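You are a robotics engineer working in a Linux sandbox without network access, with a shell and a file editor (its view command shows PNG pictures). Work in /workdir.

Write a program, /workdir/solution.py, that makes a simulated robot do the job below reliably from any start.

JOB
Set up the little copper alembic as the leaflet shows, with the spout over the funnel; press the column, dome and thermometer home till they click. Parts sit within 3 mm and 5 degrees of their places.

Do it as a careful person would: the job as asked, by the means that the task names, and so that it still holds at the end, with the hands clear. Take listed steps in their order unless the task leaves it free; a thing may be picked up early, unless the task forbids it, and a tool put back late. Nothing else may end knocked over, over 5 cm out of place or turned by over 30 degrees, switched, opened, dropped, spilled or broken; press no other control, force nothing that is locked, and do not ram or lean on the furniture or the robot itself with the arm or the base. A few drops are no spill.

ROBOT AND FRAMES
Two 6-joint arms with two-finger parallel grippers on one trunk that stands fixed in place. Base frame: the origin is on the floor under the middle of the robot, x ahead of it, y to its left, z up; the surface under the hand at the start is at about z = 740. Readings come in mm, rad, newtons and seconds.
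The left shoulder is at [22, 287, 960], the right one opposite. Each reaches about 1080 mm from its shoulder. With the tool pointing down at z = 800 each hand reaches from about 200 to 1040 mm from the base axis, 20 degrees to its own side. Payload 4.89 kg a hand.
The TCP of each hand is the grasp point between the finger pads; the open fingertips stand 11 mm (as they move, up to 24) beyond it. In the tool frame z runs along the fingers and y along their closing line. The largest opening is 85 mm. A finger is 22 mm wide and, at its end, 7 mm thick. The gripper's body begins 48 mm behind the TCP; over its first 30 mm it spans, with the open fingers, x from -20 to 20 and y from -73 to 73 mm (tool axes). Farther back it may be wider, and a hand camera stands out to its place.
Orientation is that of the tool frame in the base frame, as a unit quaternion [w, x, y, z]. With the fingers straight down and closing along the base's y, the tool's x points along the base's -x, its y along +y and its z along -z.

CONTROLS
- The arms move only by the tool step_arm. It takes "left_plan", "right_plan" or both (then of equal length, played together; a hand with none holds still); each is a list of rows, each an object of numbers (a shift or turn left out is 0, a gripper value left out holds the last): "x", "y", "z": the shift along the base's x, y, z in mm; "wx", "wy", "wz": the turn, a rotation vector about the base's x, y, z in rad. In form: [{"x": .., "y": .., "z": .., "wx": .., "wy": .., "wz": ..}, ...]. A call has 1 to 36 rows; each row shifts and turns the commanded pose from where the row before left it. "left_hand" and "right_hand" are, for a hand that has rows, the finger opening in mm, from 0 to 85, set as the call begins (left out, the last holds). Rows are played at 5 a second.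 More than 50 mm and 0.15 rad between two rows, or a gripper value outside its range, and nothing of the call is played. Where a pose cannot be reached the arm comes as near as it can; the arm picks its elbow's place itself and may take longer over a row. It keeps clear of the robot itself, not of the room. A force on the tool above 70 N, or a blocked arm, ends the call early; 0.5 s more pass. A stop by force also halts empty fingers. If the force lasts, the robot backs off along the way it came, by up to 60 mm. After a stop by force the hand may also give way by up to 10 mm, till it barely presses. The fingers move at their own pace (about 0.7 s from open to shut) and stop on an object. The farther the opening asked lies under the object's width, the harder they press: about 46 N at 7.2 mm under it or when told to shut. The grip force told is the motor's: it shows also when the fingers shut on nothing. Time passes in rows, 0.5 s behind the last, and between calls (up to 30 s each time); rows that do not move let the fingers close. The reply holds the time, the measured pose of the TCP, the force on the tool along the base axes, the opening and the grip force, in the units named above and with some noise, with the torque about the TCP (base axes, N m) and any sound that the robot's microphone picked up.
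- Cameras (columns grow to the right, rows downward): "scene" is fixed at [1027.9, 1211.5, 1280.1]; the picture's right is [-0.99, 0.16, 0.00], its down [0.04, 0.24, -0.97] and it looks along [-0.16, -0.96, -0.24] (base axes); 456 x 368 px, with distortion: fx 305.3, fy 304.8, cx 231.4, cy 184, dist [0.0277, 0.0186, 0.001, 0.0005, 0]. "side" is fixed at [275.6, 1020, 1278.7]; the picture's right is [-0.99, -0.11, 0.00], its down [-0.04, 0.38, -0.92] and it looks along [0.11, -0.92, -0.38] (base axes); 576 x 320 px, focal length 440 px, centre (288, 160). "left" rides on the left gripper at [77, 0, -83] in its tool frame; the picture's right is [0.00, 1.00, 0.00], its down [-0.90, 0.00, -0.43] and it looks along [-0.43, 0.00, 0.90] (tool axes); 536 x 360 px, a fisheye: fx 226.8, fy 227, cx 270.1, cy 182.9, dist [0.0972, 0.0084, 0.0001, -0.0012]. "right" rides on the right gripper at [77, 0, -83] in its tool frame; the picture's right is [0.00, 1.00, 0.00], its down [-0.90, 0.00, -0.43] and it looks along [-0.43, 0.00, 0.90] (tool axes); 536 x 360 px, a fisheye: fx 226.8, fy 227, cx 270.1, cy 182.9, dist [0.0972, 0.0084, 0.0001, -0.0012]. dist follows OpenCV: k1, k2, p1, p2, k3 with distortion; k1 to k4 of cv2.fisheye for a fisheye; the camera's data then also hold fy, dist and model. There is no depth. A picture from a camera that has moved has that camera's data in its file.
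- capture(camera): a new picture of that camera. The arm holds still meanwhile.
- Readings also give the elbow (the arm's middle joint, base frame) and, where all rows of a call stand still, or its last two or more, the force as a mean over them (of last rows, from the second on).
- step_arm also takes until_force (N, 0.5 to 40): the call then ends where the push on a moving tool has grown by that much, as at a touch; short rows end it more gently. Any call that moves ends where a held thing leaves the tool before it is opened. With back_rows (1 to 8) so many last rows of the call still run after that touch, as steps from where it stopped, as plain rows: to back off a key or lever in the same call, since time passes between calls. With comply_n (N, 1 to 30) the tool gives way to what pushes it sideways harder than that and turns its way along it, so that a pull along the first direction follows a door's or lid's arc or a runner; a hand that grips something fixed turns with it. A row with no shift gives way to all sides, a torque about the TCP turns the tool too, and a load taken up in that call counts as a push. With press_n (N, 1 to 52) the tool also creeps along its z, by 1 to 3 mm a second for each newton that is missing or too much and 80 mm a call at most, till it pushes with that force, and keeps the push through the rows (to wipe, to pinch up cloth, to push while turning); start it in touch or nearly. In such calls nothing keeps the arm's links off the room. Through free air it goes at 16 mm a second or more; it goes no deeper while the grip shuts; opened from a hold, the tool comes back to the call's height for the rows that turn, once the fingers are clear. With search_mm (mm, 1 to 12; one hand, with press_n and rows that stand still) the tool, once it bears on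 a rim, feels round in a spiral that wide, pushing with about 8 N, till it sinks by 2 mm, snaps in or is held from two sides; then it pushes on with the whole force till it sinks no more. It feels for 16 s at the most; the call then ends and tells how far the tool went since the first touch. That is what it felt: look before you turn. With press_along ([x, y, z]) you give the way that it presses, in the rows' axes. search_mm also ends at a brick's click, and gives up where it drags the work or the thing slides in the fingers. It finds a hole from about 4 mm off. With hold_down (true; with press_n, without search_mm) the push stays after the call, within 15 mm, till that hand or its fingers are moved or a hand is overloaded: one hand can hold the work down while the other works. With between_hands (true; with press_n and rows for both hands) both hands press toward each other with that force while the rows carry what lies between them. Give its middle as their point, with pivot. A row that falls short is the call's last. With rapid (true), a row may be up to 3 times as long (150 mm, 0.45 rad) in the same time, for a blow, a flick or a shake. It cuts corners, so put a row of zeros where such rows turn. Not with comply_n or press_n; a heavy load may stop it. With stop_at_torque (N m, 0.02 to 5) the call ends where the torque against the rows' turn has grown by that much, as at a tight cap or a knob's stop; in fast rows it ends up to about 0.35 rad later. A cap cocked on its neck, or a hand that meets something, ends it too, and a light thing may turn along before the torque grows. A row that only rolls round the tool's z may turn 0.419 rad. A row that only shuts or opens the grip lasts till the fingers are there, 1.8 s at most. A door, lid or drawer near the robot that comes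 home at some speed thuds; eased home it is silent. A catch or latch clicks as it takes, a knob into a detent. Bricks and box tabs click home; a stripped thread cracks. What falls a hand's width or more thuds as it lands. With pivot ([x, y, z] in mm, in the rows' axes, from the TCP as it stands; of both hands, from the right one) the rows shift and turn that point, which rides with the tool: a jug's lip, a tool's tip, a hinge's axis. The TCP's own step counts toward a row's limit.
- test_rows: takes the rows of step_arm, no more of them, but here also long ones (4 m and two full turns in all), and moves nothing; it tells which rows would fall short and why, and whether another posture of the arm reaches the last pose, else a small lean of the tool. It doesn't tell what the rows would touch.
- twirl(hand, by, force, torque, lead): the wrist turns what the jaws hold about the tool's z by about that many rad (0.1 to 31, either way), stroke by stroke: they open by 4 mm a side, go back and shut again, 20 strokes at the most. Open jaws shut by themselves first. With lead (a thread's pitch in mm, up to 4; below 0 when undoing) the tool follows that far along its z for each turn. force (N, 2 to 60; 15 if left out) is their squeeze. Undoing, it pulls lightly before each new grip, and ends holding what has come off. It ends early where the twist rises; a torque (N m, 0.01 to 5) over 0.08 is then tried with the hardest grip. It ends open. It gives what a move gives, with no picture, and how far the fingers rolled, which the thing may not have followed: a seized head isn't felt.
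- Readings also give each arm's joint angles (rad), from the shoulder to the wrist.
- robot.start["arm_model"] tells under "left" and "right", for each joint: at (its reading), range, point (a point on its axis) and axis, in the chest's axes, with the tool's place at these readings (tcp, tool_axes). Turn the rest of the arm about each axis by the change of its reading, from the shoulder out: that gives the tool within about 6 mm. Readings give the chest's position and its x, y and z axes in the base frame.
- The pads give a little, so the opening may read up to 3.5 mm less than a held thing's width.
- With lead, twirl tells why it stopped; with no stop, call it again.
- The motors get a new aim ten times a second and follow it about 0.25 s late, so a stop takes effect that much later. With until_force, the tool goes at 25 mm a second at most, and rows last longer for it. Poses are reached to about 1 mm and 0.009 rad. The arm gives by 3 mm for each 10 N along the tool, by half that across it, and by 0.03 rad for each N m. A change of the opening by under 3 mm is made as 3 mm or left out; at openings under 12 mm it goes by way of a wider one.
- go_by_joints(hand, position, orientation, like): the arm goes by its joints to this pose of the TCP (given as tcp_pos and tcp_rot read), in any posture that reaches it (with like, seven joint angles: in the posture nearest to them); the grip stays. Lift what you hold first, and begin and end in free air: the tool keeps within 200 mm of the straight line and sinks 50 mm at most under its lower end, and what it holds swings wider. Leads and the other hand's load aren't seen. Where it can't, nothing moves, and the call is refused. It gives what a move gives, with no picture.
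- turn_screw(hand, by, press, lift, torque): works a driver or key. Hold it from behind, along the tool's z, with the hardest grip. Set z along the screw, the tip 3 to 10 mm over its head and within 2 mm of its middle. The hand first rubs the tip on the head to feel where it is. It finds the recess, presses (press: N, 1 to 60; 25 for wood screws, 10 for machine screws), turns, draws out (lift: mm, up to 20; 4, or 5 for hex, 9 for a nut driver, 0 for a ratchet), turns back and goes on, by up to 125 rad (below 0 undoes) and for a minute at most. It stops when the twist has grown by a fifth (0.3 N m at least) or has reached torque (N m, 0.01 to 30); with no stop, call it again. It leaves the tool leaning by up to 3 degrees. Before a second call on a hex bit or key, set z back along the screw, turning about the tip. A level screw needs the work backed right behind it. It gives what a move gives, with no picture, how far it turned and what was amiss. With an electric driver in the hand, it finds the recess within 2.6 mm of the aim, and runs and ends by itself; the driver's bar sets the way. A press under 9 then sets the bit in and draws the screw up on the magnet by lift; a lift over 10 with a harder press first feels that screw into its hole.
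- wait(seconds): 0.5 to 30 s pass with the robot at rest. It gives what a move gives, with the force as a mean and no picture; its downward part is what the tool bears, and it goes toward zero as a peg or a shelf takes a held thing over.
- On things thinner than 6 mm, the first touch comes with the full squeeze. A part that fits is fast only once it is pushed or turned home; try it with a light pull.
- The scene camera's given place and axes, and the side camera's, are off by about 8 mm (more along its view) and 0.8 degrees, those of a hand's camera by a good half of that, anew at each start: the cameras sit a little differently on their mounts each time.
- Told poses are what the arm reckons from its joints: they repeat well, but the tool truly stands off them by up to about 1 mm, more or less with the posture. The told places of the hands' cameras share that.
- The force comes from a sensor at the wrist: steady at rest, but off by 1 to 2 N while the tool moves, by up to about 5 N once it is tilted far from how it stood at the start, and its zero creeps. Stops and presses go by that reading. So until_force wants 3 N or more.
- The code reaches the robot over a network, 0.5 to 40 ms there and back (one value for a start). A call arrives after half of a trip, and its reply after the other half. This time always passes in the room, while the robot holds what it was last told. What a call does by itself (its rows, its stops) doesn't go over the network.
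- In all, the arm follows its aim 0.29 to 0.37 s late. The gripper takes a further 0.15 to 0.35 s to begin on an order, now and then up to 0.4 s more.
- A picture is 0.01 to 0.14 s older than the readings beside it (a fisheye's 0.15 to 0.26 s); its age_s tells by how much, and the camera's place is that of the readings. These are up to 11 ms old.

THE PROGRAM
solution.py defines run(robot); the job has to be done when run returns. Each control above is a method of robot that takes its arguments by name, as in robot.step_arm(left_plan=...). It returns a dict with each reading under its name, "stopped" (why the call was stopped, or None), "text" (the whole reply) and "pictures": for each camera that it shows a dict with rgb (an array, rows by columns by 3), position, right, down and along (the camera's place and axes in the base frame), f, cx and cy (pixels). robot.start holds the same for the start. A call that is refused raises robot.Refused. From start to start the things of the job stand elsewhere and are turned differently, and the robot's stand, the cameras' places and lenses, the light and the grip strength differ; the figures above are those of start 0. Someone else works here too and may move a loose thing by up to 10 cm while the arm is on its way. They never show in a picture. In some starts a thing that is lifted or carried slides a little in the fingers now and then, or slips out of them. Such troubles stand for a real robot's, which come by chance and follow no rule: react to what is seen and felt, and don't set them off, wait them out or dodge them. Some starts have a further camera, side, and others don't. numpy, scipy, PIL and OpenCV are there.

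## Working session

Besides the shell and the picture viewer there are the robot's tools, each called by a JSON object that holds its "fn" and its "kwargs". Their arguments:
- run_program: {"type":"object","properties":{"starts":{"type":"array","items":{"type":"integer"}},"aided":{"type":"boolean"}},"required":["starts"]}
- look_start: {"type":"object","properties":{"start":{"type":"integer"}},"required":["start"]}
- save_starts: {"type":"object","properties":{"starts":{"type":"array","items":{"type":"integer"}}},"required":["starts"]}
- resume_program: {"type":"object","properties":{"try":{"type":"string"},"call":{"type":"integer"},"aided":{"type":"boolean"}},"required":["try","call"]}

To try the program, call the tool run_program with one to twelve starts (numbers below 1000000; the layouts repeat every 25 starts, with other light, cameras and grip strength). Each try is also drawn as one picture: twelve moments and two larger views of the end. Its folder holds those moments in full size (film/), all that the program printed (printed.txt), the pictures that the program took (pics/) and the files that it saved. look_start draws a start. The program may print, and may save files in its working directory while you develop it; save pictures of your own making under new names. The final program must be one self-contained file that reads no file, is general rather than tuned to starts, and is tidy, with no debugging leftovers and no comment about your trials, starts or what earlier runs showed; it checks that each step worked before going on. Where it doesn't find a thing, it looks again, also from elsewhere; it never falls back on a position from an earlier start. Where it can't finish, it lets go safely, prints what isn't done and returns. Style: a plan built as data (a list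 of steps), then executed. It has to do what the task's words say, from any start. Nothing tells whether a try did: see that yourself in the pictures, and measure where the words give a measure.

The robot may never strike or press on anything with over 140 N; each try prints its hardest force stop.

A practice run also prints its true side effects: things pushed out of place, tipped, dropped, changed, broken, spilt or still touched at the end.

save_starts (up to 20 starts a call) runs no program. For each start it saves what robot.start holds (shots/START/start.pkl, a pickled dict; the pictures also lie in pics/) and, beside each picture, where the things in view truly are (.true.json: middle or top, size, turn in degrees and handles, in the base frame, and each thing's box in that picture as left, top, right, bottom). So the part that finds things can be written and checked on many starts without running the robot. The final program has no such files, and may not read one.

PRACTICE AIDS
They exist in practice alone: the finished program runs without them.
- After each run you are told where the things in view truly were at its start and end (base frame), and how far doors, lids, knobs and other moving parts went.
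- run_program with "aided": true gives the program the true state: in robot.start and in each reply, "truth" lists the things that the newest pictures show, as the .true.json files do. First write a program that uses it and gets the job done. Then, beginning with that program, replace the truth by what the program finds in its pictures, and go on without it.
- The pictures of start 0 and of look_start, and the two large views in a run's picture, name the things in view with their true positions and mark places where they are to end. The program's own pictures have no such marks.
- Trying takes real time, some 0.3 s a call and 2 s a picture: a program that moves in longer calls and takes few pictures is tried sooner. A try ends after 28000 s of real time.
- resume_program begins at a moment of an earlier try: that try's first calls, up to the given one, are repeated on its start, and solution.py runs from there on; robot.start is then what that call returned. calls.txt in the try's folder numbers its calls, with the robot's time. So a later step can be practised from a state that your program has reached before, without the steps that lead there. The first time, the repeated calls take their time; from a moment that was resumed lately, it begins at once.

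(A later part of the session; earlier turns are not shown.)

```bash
LOG=dict(views=[],calls=[],truth={}); JOB=[None]; NOW=dict(tag='',clock=0,calls=0)
NAMES={'spirit burner':BURNER,'iron trivet':TRIVET,'still pot':POT,'herb sieve':SIEVE,'still column':COLUMN,'onion dome':DOME,'little flask':FLASK,'cooler stand':STAND,'little funnel':FUNNEL,'coil cooler':COOLER,'swan neck':NECK,'still thermometer':THERMOMETER}
LOGF=open('log.txt','w')
def say(*a,loud=False):
    for f in [LOGF]+[None]*loud: builtins.print(f"[{NOW['calls']} {NOW['clock']:.0f}s cpu{time.process_time():.0f}]",*a,file=f,flush=True)
def print(*a): say('!!',*a,loud=True)
def brief(T):
    L=inv(JOB[0].table.slab)@T; return f"{L[:3,3]} tilt {angle(L[:3,2],UP):.1f} hd {np.degrees(np.arctan2(L[1,0],L[0,0])):.1f}"
def extra(text):
    return [l for l in text.split('chest axes')[-1].split('\n')[1:] if l.strip() and not l.startswith(('stops so far','head pan'))]
def true(part):
    t=[LOG['truth'][n] for n in NAMES if NAMES[n] is part and n in LOG['truth']]
    return (t[0]['centre'],t[0].get('tilt')) if t else ''
class Spy:
    def __init__(s,r): s.r=r; s.start=r.start; s.Refused=r.Refused; s.note(r.start)
    def note(s,reply):
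        for t in reply.get('truth') or []:
            o=LOG['truth'].get(t['name'])
            if o and norm(np.subtract(o['centre'],t['centre']))>3 and t['name'] not in NOW['tag'] and (t['name'] not in NAMES or NAMES[t['name']].name not in NOW['tag']): say('   TRUTH moved',t['name'],o['centre'],t['centre'],t.get('tilt'))
            LOG['truth'][t['name']]=t
        NOW['clock']=reply.get('clock',NOW['clock'])
    def step_arm(s,**k):
        NOW['calls']+=1; r=s.r.step_arm(**k); s.note(r); e=[l[:230] for l in extra(r['text']) if 'mean' not in l and 'as much as was asked' not in l]
        h='left' if 'left_plan' in k else 'right'
        LOG['calls'].append(dict(n=NOW['calls'],tag=NOW['tag'],ask={a:b for a,b in k.items() if 'plan' not in a},rows=len(k[h+'_plan']),side=h,clock=r['clock'],stopped=r['stopped'],**{a:r[h+'_'+a] for a in('tcp_pos','tcp_rot','finger_gap','gripper_force','wrist_force','wrist_torque')}))
        if e: say('   robot:',e,'at',r[h+'_tcp_pos'],'gap',r[h+'_finger_gap'],'of',len(k[h+'_plan']),'rows',NOW['tag'])
        return r
    def capture(s,camera):
        NOW['calls']+=1; r=s.r.capture(camera=camera); s.note(r); j=JOB[0].table; h=j.hands[camera=='right']; p=dict(r['pictures'][camera])
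        LOG['views'].append(dict(pic=p,side=camera,tool=h.tool,gap=h.gap,tag=NOW['tag'],call=NOW['calls'],truth=r.get('truth'),places={k.name:v for k,v in j.places.items()},held=(h.load.part.name,h.load.held) if h.load else None))
        return r
def wrap(cls,name,show=None):
    f=getattr(cls,name) if cls else globals()[name]
    def g(*a,**k):
        old=NOW['tag']; NOW['tag']=old+'/'+name+''.join(':'+(x.part if isinstance(x,Step) else x).name for x in a if isinstance(x,(Step,Part)))
        try: r=f(*a,**k)
        finally: NOW['tag']=old
        if show: show(r,*a,**k)
        return r
    setattr(cls,name,g) if cls else globals().__setitem__(name,g)
_init=Job.__init__
def init(self,robot): JOB[0]=self; _init(self,robot)
Job.__init__=init
_run=run
def run(robot):
    try: _run(Spy(robot))
    except Exception: print(traceback.format_exc())
    j=JOB[0].table; LOG.update(slab=j.slab,leaflet=j.leaflet,hands={h.side:dict(mount=h.mount,lever=h.lever) for h in j.hands},places={k.name:v for k,v in j.places.items()})
    pickle.dump(LOG,open('log.pkl','wb')); say('end',loud=True)
def force(): return LOG['calls'][-1]['wrist_force']
def at(h): return brief(h.carried) if h.load else 'tool '+brief(h.tool)
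for n in('do','fetch','seat','press_home','confirm','get_clear','turn_over','set_down'): wrap(Job,n)
for n in('survey','find_missing','inspect'): wrap(Table,n)
wrap(None,'calibrate',lambda r,s,v,H: say('slab',r[0][:3,3],round(r[1],2),[difference(h.mount,np.eye(4))*[1,1,1,57,57,57] for h in H]))
wrap(None,'search',lambda r,part,*a: say(' search',part.name,r[1] is not None and brief(r[1]),sorted([int(100*q) for q,T in RATED])[::-1][:4],true(part)))
wrap(Table,'measure',lambda r,t,part,views,*a: say(' measure',part.name,brief(t.places[part]),[int(100*support(part.shapes,t.places[part],[v],t.things(part))[0]) for v in views],'like',int(100*likeness(part,t.places[part],[Clues(v,t.slab) for v in views],t.things(part))),true(part)))
wrap(Table,'forget',lambda r,t,part: say('  forget',part.name))
wrap(Job,'best_carry',lambda r,self,part,*a: r and say(' carry',part.name,r.hand.side,round(r.cost,1),'lean',angle(r.pick[:3,2],-UP).round(),angle(r.place[:3,2],-UP).round()))
wrap(Hand,'see_load',lambda r,h: say('  load',r*[1,1,1,57,57,57],'gap',h.gap))
wrap(Hand,'feel_down',lambda r,h,d: say('  touch',r,at(h),force()))
wrap(Hand,'press',lambda r,h,f,**k: say('  press',f,k or '',at(h),force(),h.gap))
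E
./build.sh hooks.py; python -c "
import solution"; rm -f log.txt; cat > tmp/cq.py <<'E'
exec(open('/workdir/dev.py').read())
for run in SURVEYS[:6]:
    V,L=runlog(run); H=list(L['H'].values()); s=L['slab']; out=[]
    for d in [(0,0,0),(60,0,0),(0,100,20)]:
        for h in H: h.mount=np.eye(4)
        out.append(round(calibrate(s@pose((d[0],d[1],0))@turn(UP,d[2]),V,H)[1],2))
    print(run,out,difference(find_slab(V),s))
E
python tmp/cq.py
```

```text
010_start26 [np.float64(0.7), np.float64(0.14), np.float64(0.09)] [-0.93 -1.4  -0.17  0.    0.    0.03]
010_start27 [np.float64(0.7), np.float64(0.15), np.float64(0.08)] [-2.97  0.07  1.07  0.    0.   -0.03]
010_start28 [np.float64(0.71), np.float64(0.16), np.float64(0.09)] [ 3.01 -2.45 -0.04  0.    0.   -0.04]
010_start30 [np.float64(0.69), np.float64(0.15), np.float64(0.07)] [-2.77 -0.55 -0.32  0.    0.   -0.04]
010_start32 [np.float64(0.71), np.float64(0.15), np.float64(0.06)] [-3.3   6.06  0.81  0.    0.    0.03]
010_start34 [np.float64(0.69), np.float64(0.16), np.float64(0.07)] [-4.91 -1.9   0.65  0.    0.   -0.04]
```

```bash
cd /workdir; ls; wc -l src/*.py hooks.py; cat build.sh
```

```text
build.sh
dev.py
e1.py
e2.py
e3.py
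e4.py
e5.py
e6.py
e7.py
e8.py
hooks.py
pics
runs
shots
solution.py
src
start0
tmp
tools.py
xk.py
xlib.py
   76 src/a_geom.py
  126 src/b_solid.py
  176 src/c_kit.py
  135 src/d_arm.py
  195 src/e_view.py
  205 src/f_find.py
  122 src/g_hand.py
  183 src/h_table.py
  256 src/i_job.py
   66 hooks.py
 1540 total
#!/bin/sh
# build.sh [extra files]: the program, with development files behind it
cd /workdir; cat src/*.py "$@" > solution.py
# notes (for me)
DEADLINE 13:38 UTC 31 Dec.
```

```bash
cd /workdir; cat src/a_geom.py src/b_solid.py src/c_kit.py
```

```text
"""Sets up the little copper alembic. Lengths are in mm, forces in N, poses are 4 x 4 matrices."""
import itertools
import re
from dataclasses import dataclass
from functools import cache, cached_property

import cv2
import numpy as np
from numpy.lib.stride_tricks import sliding_window_view
from scipy.sparse.csgraph import shortest_path
from scipy.spatial import cKDTree
from scipy.spatial.transform import Rotation

# ---------------------------------------------------------------- poses

EX, EY, UP = np.eye(3)


def dot(a, b):
    return np.sum(a * b, axis=-1)


def norm(v):
    return np.linalg.norm(v, axis=-1)


def unit(v):
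    return v / (norm(v)[..., None] + 1e-12)


def angle(a, b):
    return np.degrees(np.arccos(np.clip(dot(unit(a), unit(b)), -1, 1)))


def pose(position=(0, 0, 0), rotation=np.eye(3)):
    T = np.eye(4)
    T[:3, :3], T[:3, 3] = rotation, position
    return T


def turn(axis, degrees):
    return pose(rotation=Rotation.from_rotvec(np.radians(degrees) * axis).as_matrix())


def swing(a, b):
    """The shortest turn that takes direction a to direction b."""
    axis = np.cross(a, b)
    return turn(unit(axis if norm(axis) > 1e-9 else np.cross(a, [.6, .8, .1])), angle(a, b))


def inv(T):
    return pose(-T[:3, :3].T @ T[:3, 3], T[:3, :3].T)


def apply(T, points):
    """Points moved by a pose, or by each of a stack of poses."""
    moved = np.asarray(points, float) @ np.swapaxes(T[..., :3, :3], -1, -2)
    return moved + (T[:3, 3] if T.ndim == 2 else T[:, None, :3, 3])


def raised(T, height):
    return pose(height * UP) @ T


def backed(T, distance):
    return T @ pose(-distance * UP)


def nudged(T, step):
    """T shifted by step[:3] and turned about its origin by the rotation vector step[3:]."""
    return pose(T[:3, 3] + step[:3], Rotation.from_rotvec(step[3:]).as_matrix() @ T[:3, :3])


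def difference(T, origin):
    """The step by which origin has to be nudged to become T."""
    return np.r_[T[:3, 3] - origin[:3, 3], Rotation.from_matrix(T[:3, :3] @ origin[:3, :3].T).as_rotvec()]

# ---------------------------------------------------------------- shapes


class Lathe:
    """A surface of revolution about z. The (radius, height) profile has the material on its left."""

    def __init__(self, profile, frame=np.eye(4), rims=True):
        self.profile, self.frame, self.back, self.rims = np.array(profile, float), frame, inv(frame), rims
        self.start, self.run = self.profile[:-1], np.diff(self.profile, axis=0)
        self.length = norm(self.run)
        self.normal = np.c_[self.run[:, 1], -self.run[:, 0]] / self.length[:, None]
        self.creased = dot(self.normal[1:], self.normal[:-1]) < 0.6

    def outline(self, eye, spacing):
        """Points, tangents and weights of the silhouettes and creases for an eye; hidden ones included."""
        eye = apply(self.back, eye)
        far, bearing = np.hypot(*eye[:2]) + 1e-9, np.arctan2(eye[1], eye[0])
        lean = dot(self.normal, [0, eye[2]] - self.start)
        slope = self.normal[:, 0] * far
        flank = np.flatnonzero(np.abs(lean) < np.abs(slope))
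        which, share = spread(np.maximum(np.round(self.length[flank] / spacing), 1).astype(int))
        face = np.tile(flank[which], 2)
        theta = np.repeat([1, -1], len(which)) * np.arccos(-lean[face] / slope[face])
        rz = self.start[face] + np.tile(share, 2)[:, None] * self.run[face]
        along = np.c_[self.run[face] / self.length[face, None], np.zeros(len(face))]
        weight = np.minimum(self.length[face] / spacing, 1)
        if self.rims:
            face, share = spread(np.ceil(2 * np.pi * self.profile[1:-1, 0] / spacing).astype(int))
            around = 2 * np.pi * share
            front = [slope[f] * np.cos(around) + lean[f] > 0 for f in (face, face + 1)]
            border = front[0] != front[1]
            keep = border | (front[0] & self.creased[face])
            theta, rz = np.r_[theta, around[keep]], np.r_[rz, self.profile[face[keep] + 1]]
            along = np.r_[along, np.tile([0, 0, 1.], (keep.sum(), 1))]
            weight = np.r_[weight, np.where(border[keep], 1, 0.35)]
        c, s = np.cos(theta + bearing), np.sin(theta + bearing)
        tangent = np.c_[along[:, 0] * c - along[:, 2] * s, along[:, 0] * s + along[:, 2] * c, along[:, 1]]
        return apply(self.frame, np.c_[rz[:, 0] * c, rz[:, 0] * s, rz[:, 1]]), tangent @ self.frame[:3, :3].T, weight

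    def hides(self, points, eye):
        p = apply(self.back, points)
        v = unit(apply(self.back, eye) - p)
        dr, dz = self.run[:, 0], np.where(self.run[:, 1] == 0, 1e-3, self.run[:, 1])
        g, h = self.start[:, 0] * dz + dr * (p[:, 2:] - self.start[:, 1]), dr * v[:, 2:]
        a = dz ** 2 * (1 - v[:, 2:] ** 2) - h ** 2 + 1e-15
        b = dz ** 2 * np.sum(p[:, :2] * v[:, :2], axis=1, keepdims=True) - g * h
        c = dz ** 2 * np.sum(p[:, :2] ** 2, axis=1, keepdims=True) - g ** 2
        square = b * b - a * c
        root, hit = np.sqrt(np.maximum(square, 0)), False
        for t in ((root - b) / a, (-root - b) / a):
            share = (p[:, 2:] + t * v[:, 2:] - self.start[:, 1]) / dz
            hit = hit | ((square > 0) & (t > 0.8) & (share >= 0) & (share <= 1))
        return hit.any(axis=1)

    def skin(self, spacing):
        """Points spread over the surface."""
        face, share = spread(np.ceil(self.length / spacing).astype(int))
        rz = np.r_[self.start[face] + share[:, None] * self.run[face], self.profile]
        ring, share = spread(np.maximum(np.ceil(2 * np.pi * rz[:, 0] / spacing), 1).astype(int))
        around = 2 * np.pi * share
        return apply(self.frame, np.c_[rz[ring, 0] * np.cos(around), rz[ring, 0] * np.sin(around), rz[ring, 1]])


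class Block:
    """A box between two corners; its outline is that of its top."""

    def __init__(self, low, high, frame=np.eye(4)):
        self.low, self.high = np.minimum(low, high).astype(float), np.maximum(low, high).astype(float)
        self.frame, self.back = frame, inv(frame)

    def at(self, T):
        return Block(self.low, self.high, T @ self.frame)

    def grown(self, margin):
        return Block(self.low - margin, self.high + margin, self.frame)

    def outline(self, eye, spacing):
        (x0, y0, _), (x1, y1, z) = self.low, self.high
        corners = np.array([[x0, y0, z], [x1, y0, z], [x1, y1, z], [x0, y1, z], [x0, y0, z]])
        run = np.diff(corners, axis=0)
        side, share = spread(np.ceil(norm(run) / spacing).astype(int))
        points = corners[side] + share[:, None] * run[side]
        return apply(self.frame, points), unit(run[side]) @ self.frame[:3, :3].T, np.ones(len(side))

    def hides(self, points, eye):
        p = apply(self.back, points)
        v = apply(self.back, eye) - p + 1e-9
        t0, t1 = (self.low - p) / v, (self.high - p) / v
        return np.maximum(np.minimum(t0, t1).max(axis=1), 0.005) < np.minimum(np.maximum(t0, t1).min(axis=1), 1)

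    def skin(self, spacing):
        """Points spread through the box."""
        axes = [np.linspace(a, b, int((b - a) / spacing) + 2) for a, b in zip(self.low, self.high)]
        return apply(self.frame, grid(*axes))

    def distance(self, points):
        d = np.abs(apply(self.back, points) - (self.low + self.high) / 2) - (self.high - self.low) / 2
        return norm(np.maximum(d, 0)) + np.minimum(d.max(axis=-1), 0)


def grid(*axes):
    return np.stack(np.meshgrid(*axes, indexing="ij"), axis=-1).reshape(-1, len(axes)).astype(float)


def spread(counts):
    """For items cut into so many pieces each: every piece's item, and its middle as a share of that item."""
    item = np.repeat(np.arange(len(counts)), counts)
    return item, (np.arange(len(item)) - (np.cumsum(counts) - counts)[item] + 0.5) / counts[item]


def tube(radius, *path):
    path = np.array(path, float)
    return [Lathe([(radius, 0), (radius, norm(b - a))], pose(a) @ swing(UP, b - a), rims=False)
            for a, b in zip(path, path[1:])]


def hidden(points, eye, things):
    """Which points the things, each (shapes, pose), hide from the eye."""
    result = np.zeros(len(points), bool)
    for shapes, T in things:
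        back = inv(T)
        local, local_eye = apply(back, points), apply(back, eye)
        for shape in shapes:
            result |= shape.hides(local, local_eye)
    return result


# ---------------------------------------------------------------- the kit and the plan

DOWN = pose(rotation=np.diag([-1., 1, -1]))


def fingertip(gap):
    """How far the fingertips stand beyond the TCP at an opening."""
    return 11 + 57 * (np.sqrt(1 - (0.643 - (85 - gap) / 114) ** 2) - 0.766)


@dataclass(eq=False)
class Grip:
    """A round stretch of a part, so wide, that the fingertips pass by `reach` when they hold it at `point`."""
    point: tuple
    width: float
    reach: float
    frame: object = None
    dislike: float = 0
    slants: tuple = tuple(range(-165, 181, 15))

    @property
    def opening(self):
        return min(self.width + 24, 85)

    @cached_property
    def grasps(self):
        """Tool poses in the part's frame, by slant and by bearing."""
        frame = np.eye(4) if self.frame is None else self.frame
        return np.array([[frame @ turn(UP, bearing) @ pose(self.point) @ turn(EY, slant)
                          @ backed(DOWN, fingertip(self.width) - self.reach)
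                          for bearing in range(0, 360, 15)] for slant in self.slants])


@dataclass(eq=False)
class Part:
    """A loose part. A keyed one is not the same all round, though its first `body` shapes may be."""
    name: str
    colour: str
    shapes: list
    grips: list
    keyed: bool = False
    body: int = None

    @property
    def round(self):
        return not self.keyed or self.body is not None

    @cached_property
    def skin(self):
        return np.concatenate([shape.skin(4) for shape in self.shapes])

    @cached_property
    def hull(self):
        return np.concatenate([shape.skin(10) for shape in self.shapes])

    @cached_property
    def core(self):
        return np.concatenate([shape.skin(6) for shape in self.shapes[:self.body]])

    @cached_property
    def middle(self):
        return (self.core.min(axis=0) + self.core.max(axis=0)) / 2

    @cached_property
    def radius(self):
        return norm(self.core - self.middle).max()

    @cached_property
    def height(self):
        return np.ptp(self.skin[:, 2])


BURNER = Part("burner", "brass", [
    Lathe([(0, 0), (22, 0), (22, 20.5), (18.8, 26), (4, 28.6), (4, 35.5), (2.4, 35.5), (2.4, 42), (0, 42)])],
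    [Grip((0, 0, 16), 44, 5)])
TRIVET = Part("trivet", "iron", [
    Lathe([(42, 52), (45.9, 52), (45.9, 62), (40.2, 62), (40.2, 52), (42, 52)]),
    Lathe([(42, 0), (43.9, 0), (43.9, 12), (40, 12), (40, 0), (42, 0)])],
    [Grip((0, 43, 57), 7, 10)])
POT = Part("pot", "copper", [
    Lathe([(0, 0), (36.5, 0), (36.5, 7), (47.4, 7), (52.5, 15.6), (54.7, 23), (55.8, 33.4), (53.4, 47.3), (48.7, 56.2),
           (43.8, 62.9), (35.8, 68.9), (35.8, 90), (33.2, 90), (33.2, 68), (26.8, 68), (26.8, 66), (45, 56), (53, 32),
           (35, 9), (0, 9)])],
    [Grip((0, 0, 80), 72, 8)])
SIEVE = Part("sieve", "white", [
    Lathe([(0, 0), (30.4, 0), (30.4, 2.7), (2.5, 2.7), (2.5, 23.5), (6.9, 23.5), (6.9, 35.2), (2, 38), (0, 38)])],
    [Grip((0, 0, 30), 13.5, 8)])
COLUMN = Part("column", "copper", [
    Lathe([(29, 0), (30, 0), (30, 12), (37, 12), (37, 15), (35, 15), (35, 52), (32.5, 52), (32.5, 15), (28.2, 15),
           (28.2, 0), (29, 0)])],
    [Grip((0, 0, 36), 70, 14)])
DOME = Part("dome", "copper", [
    Lathe([(0, 40), (28, 20), (28, 0), (29.8, 0), (29.8, 12), (35.8, 12), (41.8, 19), (44.6, 29.7), (43.9, 36),
           (39.6, 46), (23.4, 60), (10.4, 66.1), (10.4, 87), (8.5, 87), (8.5, 60), (0, 60)])],
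    [Grip((0, 0, 78), 20.5, 8)])
FLASK = Part("flask", "blue", [
    Lathe([(0, 0), (21.8, 0), (21.8, 35.4), (10.3, 49.8), (10.3, 62), (7.5, 62), (7.5, 50), (0, 50)])],
    [Grip((0, 0, 27), 43.5, 10)])
STAND = Part("stand", "iron", [
    Lathe([(0, 0), (29.6, 0), (29.6, 8.7), (7.7, 8.7), (7.7, 96.2), (36.8, 96.2), (36.8, 106), (35, 106), (35, 101),
           (0, 101)])],
    [Grip((0, 0, 101), 74, 12)])
FUNNEL = Part("funnel", "steel", [
    Lathe([(0, 0), (4, 0), (6.3, 3), (6.3, 13.5), (9.7, 13.5), (20.3, 26.5), (20.3, 36), (18, 36), (18, 27), (6.5, 14),
           (5.4, 14), (5.4, 14.3), (0, 14.3)])],
    [Grip((0, 0, 31), 41, 7)])
COOLER = Part("cooler", "copper", [
    Lathe([(0, 0), (31.5, 0), (32.7, 3.4), (32.7, 70), (30.2, 70), (30.2, 4), (0, 4)]),
    Lathe([(0, 64), (10.5, 64), (10.5, 85), (8.6, 85), (8.6, 66), (0, 66)]),
    *tube(3, (33, 0, 22), (67, 0, 18), (70, 0, 15), (70, 0, 4))],
    [Grip((0, 0, 58), 66, 12)], keyed=True, body=2)
NECK = Part("swan neck", "copper", [
    Lathe([(0, 0), (5.2, 0), (5.2, 14), (8.5, 14), (8.5, 22), (6, 22), (6, 48), (7, 48), (7, 62), (3, 62), (3, 50),
           (0, 50)]),
    Lathe([(0, 0), (5.2, 0), (5.2, 14), (8.5, 14), (8.5, 22), (6, 22)], pose((155.7, 0, -72))),
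    *tube(6, (6, 0, 35.3), (32, 0, 42.4), (56, 0, 46), (128, 0, 25.4), (143, 0, 18.7), (153, 0, 4.3), (155.7, 0, -5),
          (155.7, 0, -50))],
    [Grip((0, 0, 0), 11.6, 10, pose((50, 0, 45)) @ turn(EY, 90))], keyed=True)
THERMOMETER = Part("thermometer", "white", [
    Lathe([(0, 0), (1.1, 0), (2.2, 2.7), (2.2, 18), (16, 18), (16, 29), (0, 29)])],
    [Grip((0, 0, 23), 32, 6)])
PLAINEST_FIRST = [POT, DOME, COLUMN, COOLER, TRIVET, STAND, FLASK, BURNER, NECK, THERMOMETER, SIEVE, FUNNEL]


@dataclass(eq=False)
class Step:
    """Seat a part at a place and heading in the slab's frame. It goes `depth` into a ring of the slab or into the
    part that it is `on`, where it has some play. One that clicks is pressed home with the fingers `click` apart."""
    part: Part
    place: tuple
    depth: float
    on: Part = None
    play: float = 0
    heading: float = 0
    click: float = None

    def pose(self, slab):
        return slab @ pose(self.place) @ turn(UP, self.heading)


PLAN = [
    Step(BURNER, (15, 70, 0), 7),
    Step(TRIVET, (15, 70, 0), 7),
    Step(POT, (15, 70, 55), 7, on=TRIVET, play=2),
    Step(SIEVE, (15, 70, 123), 22, on=POT, play=1),
    Step(COLUMN, (15, 70, 133), 12, on=POT, play=0.5, click=60),
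    Step(DOME, (15, 70, 173), 12, on=COLUMN, play=0.5, click=12),
    Step(FLASK, (-40, -85, 0), 7),
    Step(STAND, (30, -85, 0), 7),
    Step(FUNNEL, (-40, -85, 48), 14, on=FLASK, play=0.3),
    Step(COOLER, (30, -85, 100), 6, on=STAND, play=1, heading=180),
    Step(NECK, (15, 70, 245), 15, on=DOME, play=1.5, heading=-84.5),
    Step(THERMOMETER, (15, 70, 292), 15, on=NECK, click=12),
]
STEP_OF = {step.part: step for step in PLAN}

# The workplace, in the frame of the slab's top: x away from the robot, y to its left.
SLAB = Block((-85, -150, -22), (85, 150, 0))
BOARD = Block((-225, -400, -32), (115, 400, -22))
TABLE = Block((-270, -520, -200), (545, 520, -32))
SCREENS = [Block((-68, -700, -200), (700, -490, 1200)), Block((530, -700, -200), (700, 560, 1200)),
           Block((-100, -700, 850), (700, 560, 1200))]
TOWEL_RAIL = [Block((-495, -540, 678), (700, -516, 702)), Block((-495, -540, 678), (-460, -516, 1300)),
              Block((-150, -550, 410), (700, -500, 705))]
SHIRT = Block((160, 275, -32), (390, 500, 90))
RINGS = [(15, 70, 44.7), (15, 70, 22.7), (30, -85, 30.7), (-40, -85, 22.7)]
FITTINGS = [Lathe([(r + 3, -1), (r + 3, 7), (r, 7), (r, -1)], pose((x, y, 0))) for x, y, r in RINGS] + [
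    Lathe([(r, -22), (r, top), (r - 6, top), (r - 6, -22)], pose((x, y, 0)))
    for x, y, r, top in [(-85, -330, 14.5, -6), (-170, -260, 9.5, -4), (-170, 0, 11.5, 68), (-170, -156, 11.5, -6)]]
FITTINGS_SKIN = np.concatenate([shape.skin(4) for shape in FITTINGS])
NECK_REST = pose((-170, 0, 54)) @ turn(UP, -90)
LEAFLET = Block((-153, -210, -60), (153, 210, 0), pose((-19, 0, 132)) @ turn(EY, -60))
ROBOT_BODY = [Block((-400, -620, 0), (175, 620, 800)), Block((-400, -80, 0), (20, 80, 2000)),
              Block((-150, -120, 1400), (50, 120, 1600))]
```

```bash
cd /workdir; cat src/d_arm.py src/e_view.py
```

```text
# ---------------------------------------------------------------- the arms and their room

SHOULDER = np.array([60, -420, 960.])
JOINT_LOW, JOINT_HIGH = np.array([-2.0, -1.6, 0.35, -1.1, 0.4, -3.0]), np.array([2.0, 1.9, 2.72, 4.7, 2.74, 3.0])
JOINT_WEIGHT = np.array([500, 500, 350, 250, 250, 70.])
TRAVEL_MARGIN, WORK_MARGIN, STANDOFF, HOVER = 10, 2, 70, 55


def gripper_balls(gap):
    """The gripper and its camera as balls (x, y, z, radius) in the tool frame; the first 20 are the pads."""
    tip, y = fingertip(gap), gap / 2
    pad = [(x, y + r, tip - z, r) for z, r, xs in [(3.5, 3.5, (-8, 0, 8)), (10, 4.5, (-7, 0, 7)), (19, 6.5, (-5, 5)),
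                                                   (30, 6.5, (-5, 5))] for x in xs]
    links = [(x, y + out, tip - z, r) for out, z, r in [(15, 42, 13), (22, 58, 15)] for x in (-6, 6)]
    links += [(0, 50, -55, 21), (0, 48, -75, 22), (0, 22, -70, 24)]
    body = [(0, 0, -68, 22), (0, 0, -105, 40), (0, 0, -140, 44), (-38, 0, -100, 25), (48, 0, -104, 24),
            (80, 0, -98, 32)]
    flip = [1, -1, 1, 1]
    return np.r_[pad, np.multiply(pad, flip), links, np.multiply(links, flip), body]


class Arm:
    """Kinematics of one arm; the left one is the mirror image of the right one."""

    def __init__(self, side):
        self.flip = np.array([1, -1 if side == "left" else 1, 1, 1.])
        self.home = self.solve(pose(np.array([270, -320, 1060]) * self.flip[:3]) @ DOWN)

    def solve(self, T):
        """Joint angles for tool poses; NaN where they are out of reach."""
        T = T * self.flip * self.flip[:, None]
        x, a = T[..., :3, 0], T[..., :3, 2]
        wrist = T[..., :3, 3] - 242 * a - SHOULDER
        with np.errstate(invalid="ignore"):
            pan = np.arctan2(wrist[..., 1], wrist[..., 0]) - np.arcsin(134 / norm(wrist[..., :2]))
            u = np.stack([np.cos(pan), np.sin(pan), 0 * pan], axis=-1)
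            pitch = np.arctan2(-dot(a, u), -a[..., 2])
            d = np.cos(pitch)[..., None] * u - np.sin(pitch)[..., None] * UP
            out, up = dot(wrist - 100 * d, u), (wrist - 100 * d)[..., 2]
            bend = np.arccos((out ** 2 + up ** 2 - 425 ** 2 - 392 ** 2) / (2 * 425 * 392))
            lift = np.arctan2(out, up) - np.arctan2(392 * np.sin(bend), 425 + 392 * np.cos(bend))
            q = np.stack([pan, lift, bend, lift + bend - pitch, np.arccos(dot(a, np.cross(UP, u))),
                          np.arctan2(dot(np.cross(x, d), a), -dot(d, x))], axis=-1)
        return q

    def pose(self, q):
        """Tool poses, and the links as balls (centres, radii), for a stack of joint angles."""
        pan, lift, bend, wrist, yaw, roll = (q[:, k, None] for k in range(6))
        u = np.cos(pan) * EX + np.sin(pan) * EY
        n, pitch = np.cross(UP, u), lift + bend - wrist
        upper, fore = (np.sin(t) * u + np.cos(t) * UP for t in (lift, lift + bend))
        d = np.cos(pitch) * u - np.sin(pitch) * UP
        a = np.cos(yaw) * n - np.sin(yaw) * (np.cos(pitch) * UP + np.sin(pitch) * u)
        x = -d * np.cos(roll) + np.cross(d, a) * np.sin(roll)
        elbow = SHOULDER + 7 * n + 425 * upper
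        cuff = elbow + 392 * fore
        knuckle = cuff + 127 * n + 100 * d
        T = np.tile(np.eye(4), (len(q), 1, 1))
        T[:, :3] = np.stack([x, np.cross(a, x), a, knuckle + 242 * a], axis=-1)
        balls = [(SHOULDER + s * n, 72) for s in (0, 80, 150)] + [(SHOULDER - 100 * UP + 0 * n, 85)]
        balls += [(SHOULDER + 138 * n + s * upper, 62) for s in range(70, 400, 55)]
        balls += [(elbow + s * n, 63) for s in (0, 70, 140)] + [(elbow + s * fore, 50) for s in range(60, 380, 42)]
        balls += [(cuff + s * n, 50) for s in (-20, 20, 60, 100)]
        balls += [(knuckle - s * d, 50) for s in (110, 70, 35)] + [(knuckle + s * a, 50) for s in (-20, 20, 60)]
        centres, radii = zip(*balls)
        return T * self.flip * self.flip[:, None], np.stack(centres, axis=1) * self.flip[:3], np.array(radii)

    def cloud(self, q):
        """The whole arm in one posture, as points within 85 mm of which it lies."""
        T, links, _ = self.pose(q[None])
        return cKDTree(np.r_[links[0], apply(T[0], gripper_balls(85)[:, :3] * [1, 0.5, 1])]), 85


class Room:
    """What one arm has to keep clear of, with its fingers at an opening and perhaps a load (points, tool frame)."""

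    def __init__(self, arm, gap, blocks, clouds, load=None):
        self.arm, self.blocks, self.clouds = arm, blocks, clouds
        self.balls = gripper_balls(gap)
        if load is not None:
            self.balls = np.r_[self.balls, np.c_[load, np.full(len(load), 6)]]

    def clearance(self, q):
        """The least distance to anything, up to 30, for each of a stack of joint angles; -99 out of range."""
        result = np.full(len(q), -99.)
        valid = ((q > JOINT_LOW) & (q < JOINT_HIGH)).all(axis=1)
        if valid.any():
            T, links, radii = self.arm.pose(q[valid])
            tool = apply(T, self.balls[:, :3])
            own = norm(tool[:, 20:40, None] - links[:, None, :20]) - self.balls[20:40, 3, None] - radii[:20]
            centres, radii = np.concatenate([links[:, 4:], tool], axis=1), np.r_[radii[4:], self.balls[:, 3]]
            apart = np.min([block.distance(centres) for block in self.blocks], axis=0)
            for tree, thickness in self.clouds:
                apart = np.minimum(apart, tree.query(centres, distance_upper_bound=thickness + 90, eps=.05)[0] - thickness)
            result[valid] = np.minimum(np.minimum((apart - radii).min(axis=1), own.min(axis=(1, 2)) - 15), 30)
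        return result

    def clearance_at(self, T):
        return self.clearance(self.arm.solve(T.reshape(-1, 4, 4)))

    def route(self, start, goal, margin, detour):
        """A short chain of postures from start to goal with free straight legs between them, or None."""
        ends = np.array([start, goal])
        first, last = self.arm.pose(ends)[0]
        between = self.arm.pose(np.linspace(start, goal, 5))[0]
        stops = [raised(T, h) for T in between for h in (30, 60, 100, 160, 240, 340)]
        stops += [raised(T, max(first[2, 3], last[2, 3]) - T[2, 3] + h) for T in (first, last) for h in (0, 30)]
        stops += [pose((-100, 0, h)) @ T for T in between for h in (40, 140)]
        stops += [nudged(first, share * difference(last, first)) for share in (0.25, 0.5, 0.75)]
        scatter = np.random.default_rng(detour).normal(size=(70, 6)) * detour / JOINT_WEIGHT
        nodes = np.r_[self.arm.solve(np.array(stops)), np.linspace(start, goal, 70) + scatter, [self.arm.home]]
        nodes = np.r_[ends, nodes[self.clearance(nodes) > margin]]
        length, slack = norm((nodes[:, None] - nodes) * JOINT_WEIGHT), self.clearance(nodes)
        cost, free = length + 30, set()
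        for _ in range(400):
            before = shortest_path(cost, indices=1, return_predecessors=True)[1]
            if before[0] < 0:
                break
            chain = [0]
            while chain[-1] != 1:
                chain.append(before[chain[-1]])
            for a, b in zip(chain, chain[1:]):
                if (a, b) not in free:
                    count = int(length[a, b] / 12) + 3
                    gain = np.linspace(0, 0.06 * length[a, b], count)
                    needed = np.minimum(np.minimum(slack[a] + gain, slack[b] + gain[::-1]), margin) - 1
                    if (self.clearance(np.linspace(nodes[a], nodes[b], count)) < needed).any():
                        cost[a, b] = cost[b, a] = np.inf
                        break
                    free.add((a, b))
            else:
                return nodes[chain]
        return None


# ---------------------------------------------------------------- measuring in pictures


def camera_axes(picture):
    return Rotation.from_matrix(np.array([picture[k] for k in ("right", "down", "along")]).T).as_matrix()


def finger_blocks(gap):
    """What the gripper hides from its own camera."""
    tip, y = fingertip(gap), gap / 2
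    return [Block((-21, -75, -100), (21, 75, -46))] + [block for s in (1, -1) for block in (
        Block((-12.5, s * (y - 1), tip + 1.5), (12.5, s * (y + 14), tip - 40)),
        Block((-20, s * (y - 6), tip - 36), (20, s * (y + 38), -50)))]


class View:
    """One picture of a hand's fisheye camera."""

    def __init__(self, picture, hand):
        self.hand, self.tool = hand, hand.tool
        self.rgb = np.asarray(picture["rgb"], np.float32)
        self.focal, self.centre = np.array([picture["f"], picture["fy"]]), np.array([picture["cx"], picture["cy"]])
        self.distortion = np.r_[picture["dist"][::-1], 1]
        axes = camera_axes(picture)
        self.told = pose(hand.tool[:3, 3] + axes @ hand.lever, axes)
        self.fingers = (finger_blocks(hand.gap), hand.tool)

    @property
    def pose(self):
        return self.told @ self.hand.mount

    @property
    def eye(self):
        return self.pose[:3, 3]

    def project(self, points):
        p = apply(inv(self.pose), points)
        r = np.hypot(p[..., 0], p[..., 1]) + 1e-9
        theta = np.minimum(np.arctan2(r, p[..., 2]), 1.5)
        return self.centre + self.focal * p[..., :2] * (theta * np.polyval(self.distortion, theta ** 2) / r)[..., None]

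    def inside(self, uv):
        height, width = self.rgb.shape[:2]
        return ((uv > 3) & (uv < [width - 4, height - 4])).all(axis=-1) & (norm(uv - self.centre) < 0.5 * width)

    def sees(self, points, others):
        seen = self.inside(self.project(points))
        seen[seen] = ~hidden(points[seen], self.eye, [self.fingers, *others])
        return seen

    def trace(self, shapes, T, others=(), pixels=3.5):
        """The visible outline of shapes at a pose: its points, their pixels, its normals in the picture, weights."""
        eye = apply(inv(T), self.eye)
        spacing = pixels * norm(eye) / self.focal[0]
        points, tangents, weight = (np.concatenate(a) for a in zip(*(s.outline(eye, spacing) for s in shapes)))
        points, tangents = apply(T, points), tangents @ T[:3, :3].T
        seen = self.sees(points, [(shapes, T), *others])
        points, uv = points[seen], self.project(points[seen])
        return points, uv, unit(self.project(points + 0.1 * tangents[seen]) - uv)[:, ::-1] * [1, -1], weight[seen]

    def slope(self, points, uv, normal):
        """By how many pixels points move along the normals for each mm along x, y and z."""
        return dot(self.project(points + 0.1 * np.eye(3)[:, None]) - uv, normal).T / 0.1

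    def edges(self, uv, normal, reach, warm=False):
        """How far along the normals edges lie, within about `reach` pixels, and how surely. With warm, only edges
        count whose inner side is the more yellow."""
        if not len(uv):
            return np.zeros(0), np.zeros(0)
        steps = np.arange(-np.ceil(3.3 * reach) - 2, np.ceil(3.3 * reach) + 2.1) * 0.75
        line, aside = uv[:, None] + steps[:, None] * normal[:, None], normal[:, None, ::-1] * [0.9, -0.9]
        colour = sum(sample(self.rgb, line + k * aside) for k in (-1, 0, 1)) / 3
        change = norm(colour[:, 2:] - colour[:, :-2])
        a, b, c = change[:, :-2], change[:, 1:-1], change[:, 2:]
        peak = (b > a) & (b >= c)
        offset = steps[2:-2] + 0.375 * np.where(peak, (a - c) / (a - 2 * b + c - 1e-6), 0)
        contrast = b / (colour[:, 2:-2].mean(axis=2) + 40)
        share = peak * contrast ** 2 / (contrast ** 2 + 0.15 ** 2) * np.exp(-0.5 * (offset / reach) ** 2)
        if warm:
            warmth = (colour[..., 0] - colour[..., 2]) / (colour[..., 0] + colour[..., 2] + 10)
            share = share * (warmth[:, :-4] - warmth[:, 4:] > 0.02)
        total = share.sum(axis=1)
        return (share * offset).sum(axis=1) / (total + 1e-6), total / (total + 0.2)


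def sample(image, uv):
    return cv2.remap(image, uv.astype(np.float32), None, cv2.INTER_LINEAR, borderMode=cv2.BORDER_REPLICATE)


ROUGH, FINE = (4, 3, 2.4, 2, 1.4, 1.4, 1, 0.7), (2, 1.4, 1.4, 1, 1, 0.7, 0.7, 0.7)
COARSE = (4, 4, 3, 3, 2) + FINE


def fit(shapes, T, views, others=(), reaches=COARSE, stiffness=np.zeros((6, 6))):
    """The pose near T at which the outline of shapes lies on edges in all views; stiffness ties it to T."""
    start = T
    for reach in reaches:
        normal_matrix = stiffness + np.diag([.03, .03, .03, 300, 300, 300])
        pull = stiffness @ difference(start, T)
        for view in views:
            points, uv, normal, weight = view.trace(shapes, T, others)
            offset, trust = view.edges(uv, normal, reach)
            slope = view.slope(points, uv, normal)
            rows = np.c_[slope, np.cross(points - T[:3, 3], slope)]
            weighted = rows.T * (weight * trust / (1 + (offset / reach) ** 2))
            normal_matrix, pull = normal_matrix + weighted @ rows, pull + weighted @ offset
        T = nudged(T, np.linalg.solve(normal_matrix, pull))
    return T


def support(shapes, T, views, others=()):
    """The share of the visible outline that lies on edges, and how many pixels of outline are visible."""
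    found = total = 0
    for view in views:
        _, uv, normal, weight = view.trace(shapes, T, others)
        found, total = found + weight @ view.edges(uv, normal, 0.6)[1], total + weight.sum()
    return found / (total + 3), 3.5 * total


def slab_marks(view, slab):
    """The outline of the slab's top and of its rings, with normals that point away from stone and brass."""
    around = np.radians(np.arange(0, 360, 7.5))
    radial = np.c_[np.cos(around), np.sin(around), 0 * around]
    corners = np.array([[[x, y, z] + (r + out) * radial for x, y, r in RINGS]
                        for out, z in [(0.2, 0), (0, 7.3), (2.1, 7.3), (2.9, 0)]]).reshape(4, -1, 3)
    rim, along, _ = Block(-np.array([84, 149, 1]), (84, 149, 0)).outline(None, 6)
    along = np.r_[np.tile(np.cross(UP, radial), (len(RINGS), 1)), along] @ slab[:3, :3].T
    corners, rim = apply(slab, corners), apply(slab, rim)
    base = np.r_[corners[0], rim]
    normal = unit(view.project(base + 0.1 * along) - view.project(base))[:, ::-1] * [1, -1]
    each = np.arange(corners.shape[1])
    across = dot(view.project(corners), normal[each])
    outward = np.sign(dot(view.project(1.01 * rim - 0.01 * slab[:3, 3]) - view.project(rim), normal[len(each):]))
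    points = np.r_[corners[across.argmax(axis=0), each], corners[across.argmin(axis=0), each], rim]
    normal = np.r_[normal[each], -normal[each], normal[len(each):] * outward[:, None]]
    return points, normal, np.arange(len(points)) >= 2 * len(each)


def calibrate(slab, views, hands):
    """Finds where the slab lies and how the cameras sit on their mounts. Returns the slab's pose and the share of
    its marks that are seen where they should be."""
    for reach in (9, 9, 7, 7, 5, 5, 4, 4, 3, 3, 2, 2, 2, 1.4, 1.4, 1, 1, 1, 0.7, 0.7, 0.7):
        stiffness = np.r_[[1e-3, 1e-3, 1e-3, 1], np.tile([.01, .01, .005, 3e3, 3e3, 3e3], len(hands))]
        normal_matrix = np.diag(stiffness)
        pull = -stiffness * np.r_[np.zeros(4), np.ravel([difference(hand.mount, np.eye(4)) for hand in hands])]
        trusts = []
        for view in views:
            points, normal, on_rim = slab_marks(view, slab)
            use = view.sees(points, []) & (on_rim | (reach < 4))
            points, normal, uv = points[use], normal[use], view.project(points[use])
            offset, trust = view.edges(uv, normal, reach, warm=True)
            slope = view.slope(points, uv, normal)
            rows = np.zeros((len(uv), len(pull)))
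            rows[:, :4] = np.c_[slope, np.cross(points - slab[:3, 3], slope)[:, 2]]
            if view.hand in hands:
                k, axes = 4 + 6 * hands.index(view.hand), view.told[:3, :3]
                rows[:, k:k + 6] = -np.c_[slope @ axes, np.cross(points - view.eye, slope) @ axes]
            weighted = rows.T * (trust / (1 + (offset / reach) ** 2))
            normal_matrix, pull = normal_matrix + weighted @ rows, pull + weighted @ offset
            trusts.append(trust)
        step = np.linalg.solve(normal_matrix, pull)
        slab = nudged(slab, np.r_[step[:3], 0, 0, step[3]])
        for hand, change in zip(hands, step[4:].reshape(-1, 6)):
            hand.mount = nudged(hand.mount, change)
    return slab, np.mean(np.concatenate(trusts + [[0]]))


def find_slab(views):
    """Lays the pictures flat and looks for the pale slab on the grey board on the wooden table."""
    cell, half = 8, 100
    grid = np.stack(np.meshgrid(*[cell * np.arange(-half, half + 1.)] * 2, [0.], indexing="ij"), axis=-1)[:, :, 0]
    centre = np.array([600, 0, 760])
    kinds, count = 0, 1e-3
    for view in views:
        seen = view.sees((grid + centre).reshape(-1, 3), []).reshape(grid.shape[:2])
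        r, g, b = np.moveaxis(np.log(sample(cv2.blur(view.rgb, (3, 3)), view.project(grid + centre)) + 8), -1, 0)
        level = np.median(g[seen]) if seen.any() else 0
        board, wood = (r - b < 0.1) & (r - b > -0.5), r - b > 0.36
        kinds = kinds + np.dstack([board, wood, ~wood & (r - b > 0) & (g > level)]) * seen[..., None]
        count = count + seen[..., None]
    kinds = (kinds / count).astype(np.float32)
    window = grid[half - 70:half + 71, half - 70:half + 71]
    padded, best = np.pad(kinds, ((70, 70), (70, 70), (0, 0))), (-np.inf, None)
    for heading in range(-80, 81, 2):
        local = apply(turn(UP, -heading), window)
        slab, board = SLAB.distance(local - 10 * UP) < 0, BOARD.distance(local - 27 * UP) < 0
        around = (BOARD.distance(local - 27 * UP) < 45) & ~board
        template = np.dstack([1. * board - 2. * slab - around, around - 1. * board, 3. * slab - 0.5 * board])
        score = cv2.matchTemplate(padded, template.astype(np.float32), cv2.TM_CCORR)
        if score.max() > best[0]:
            place = grid[np.unravel_index(score.argmax(), score.shape)] + centre + 12 * UP
            best = score.max(), pose(place) @ turn(UP, heading)
    return best[1]
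```

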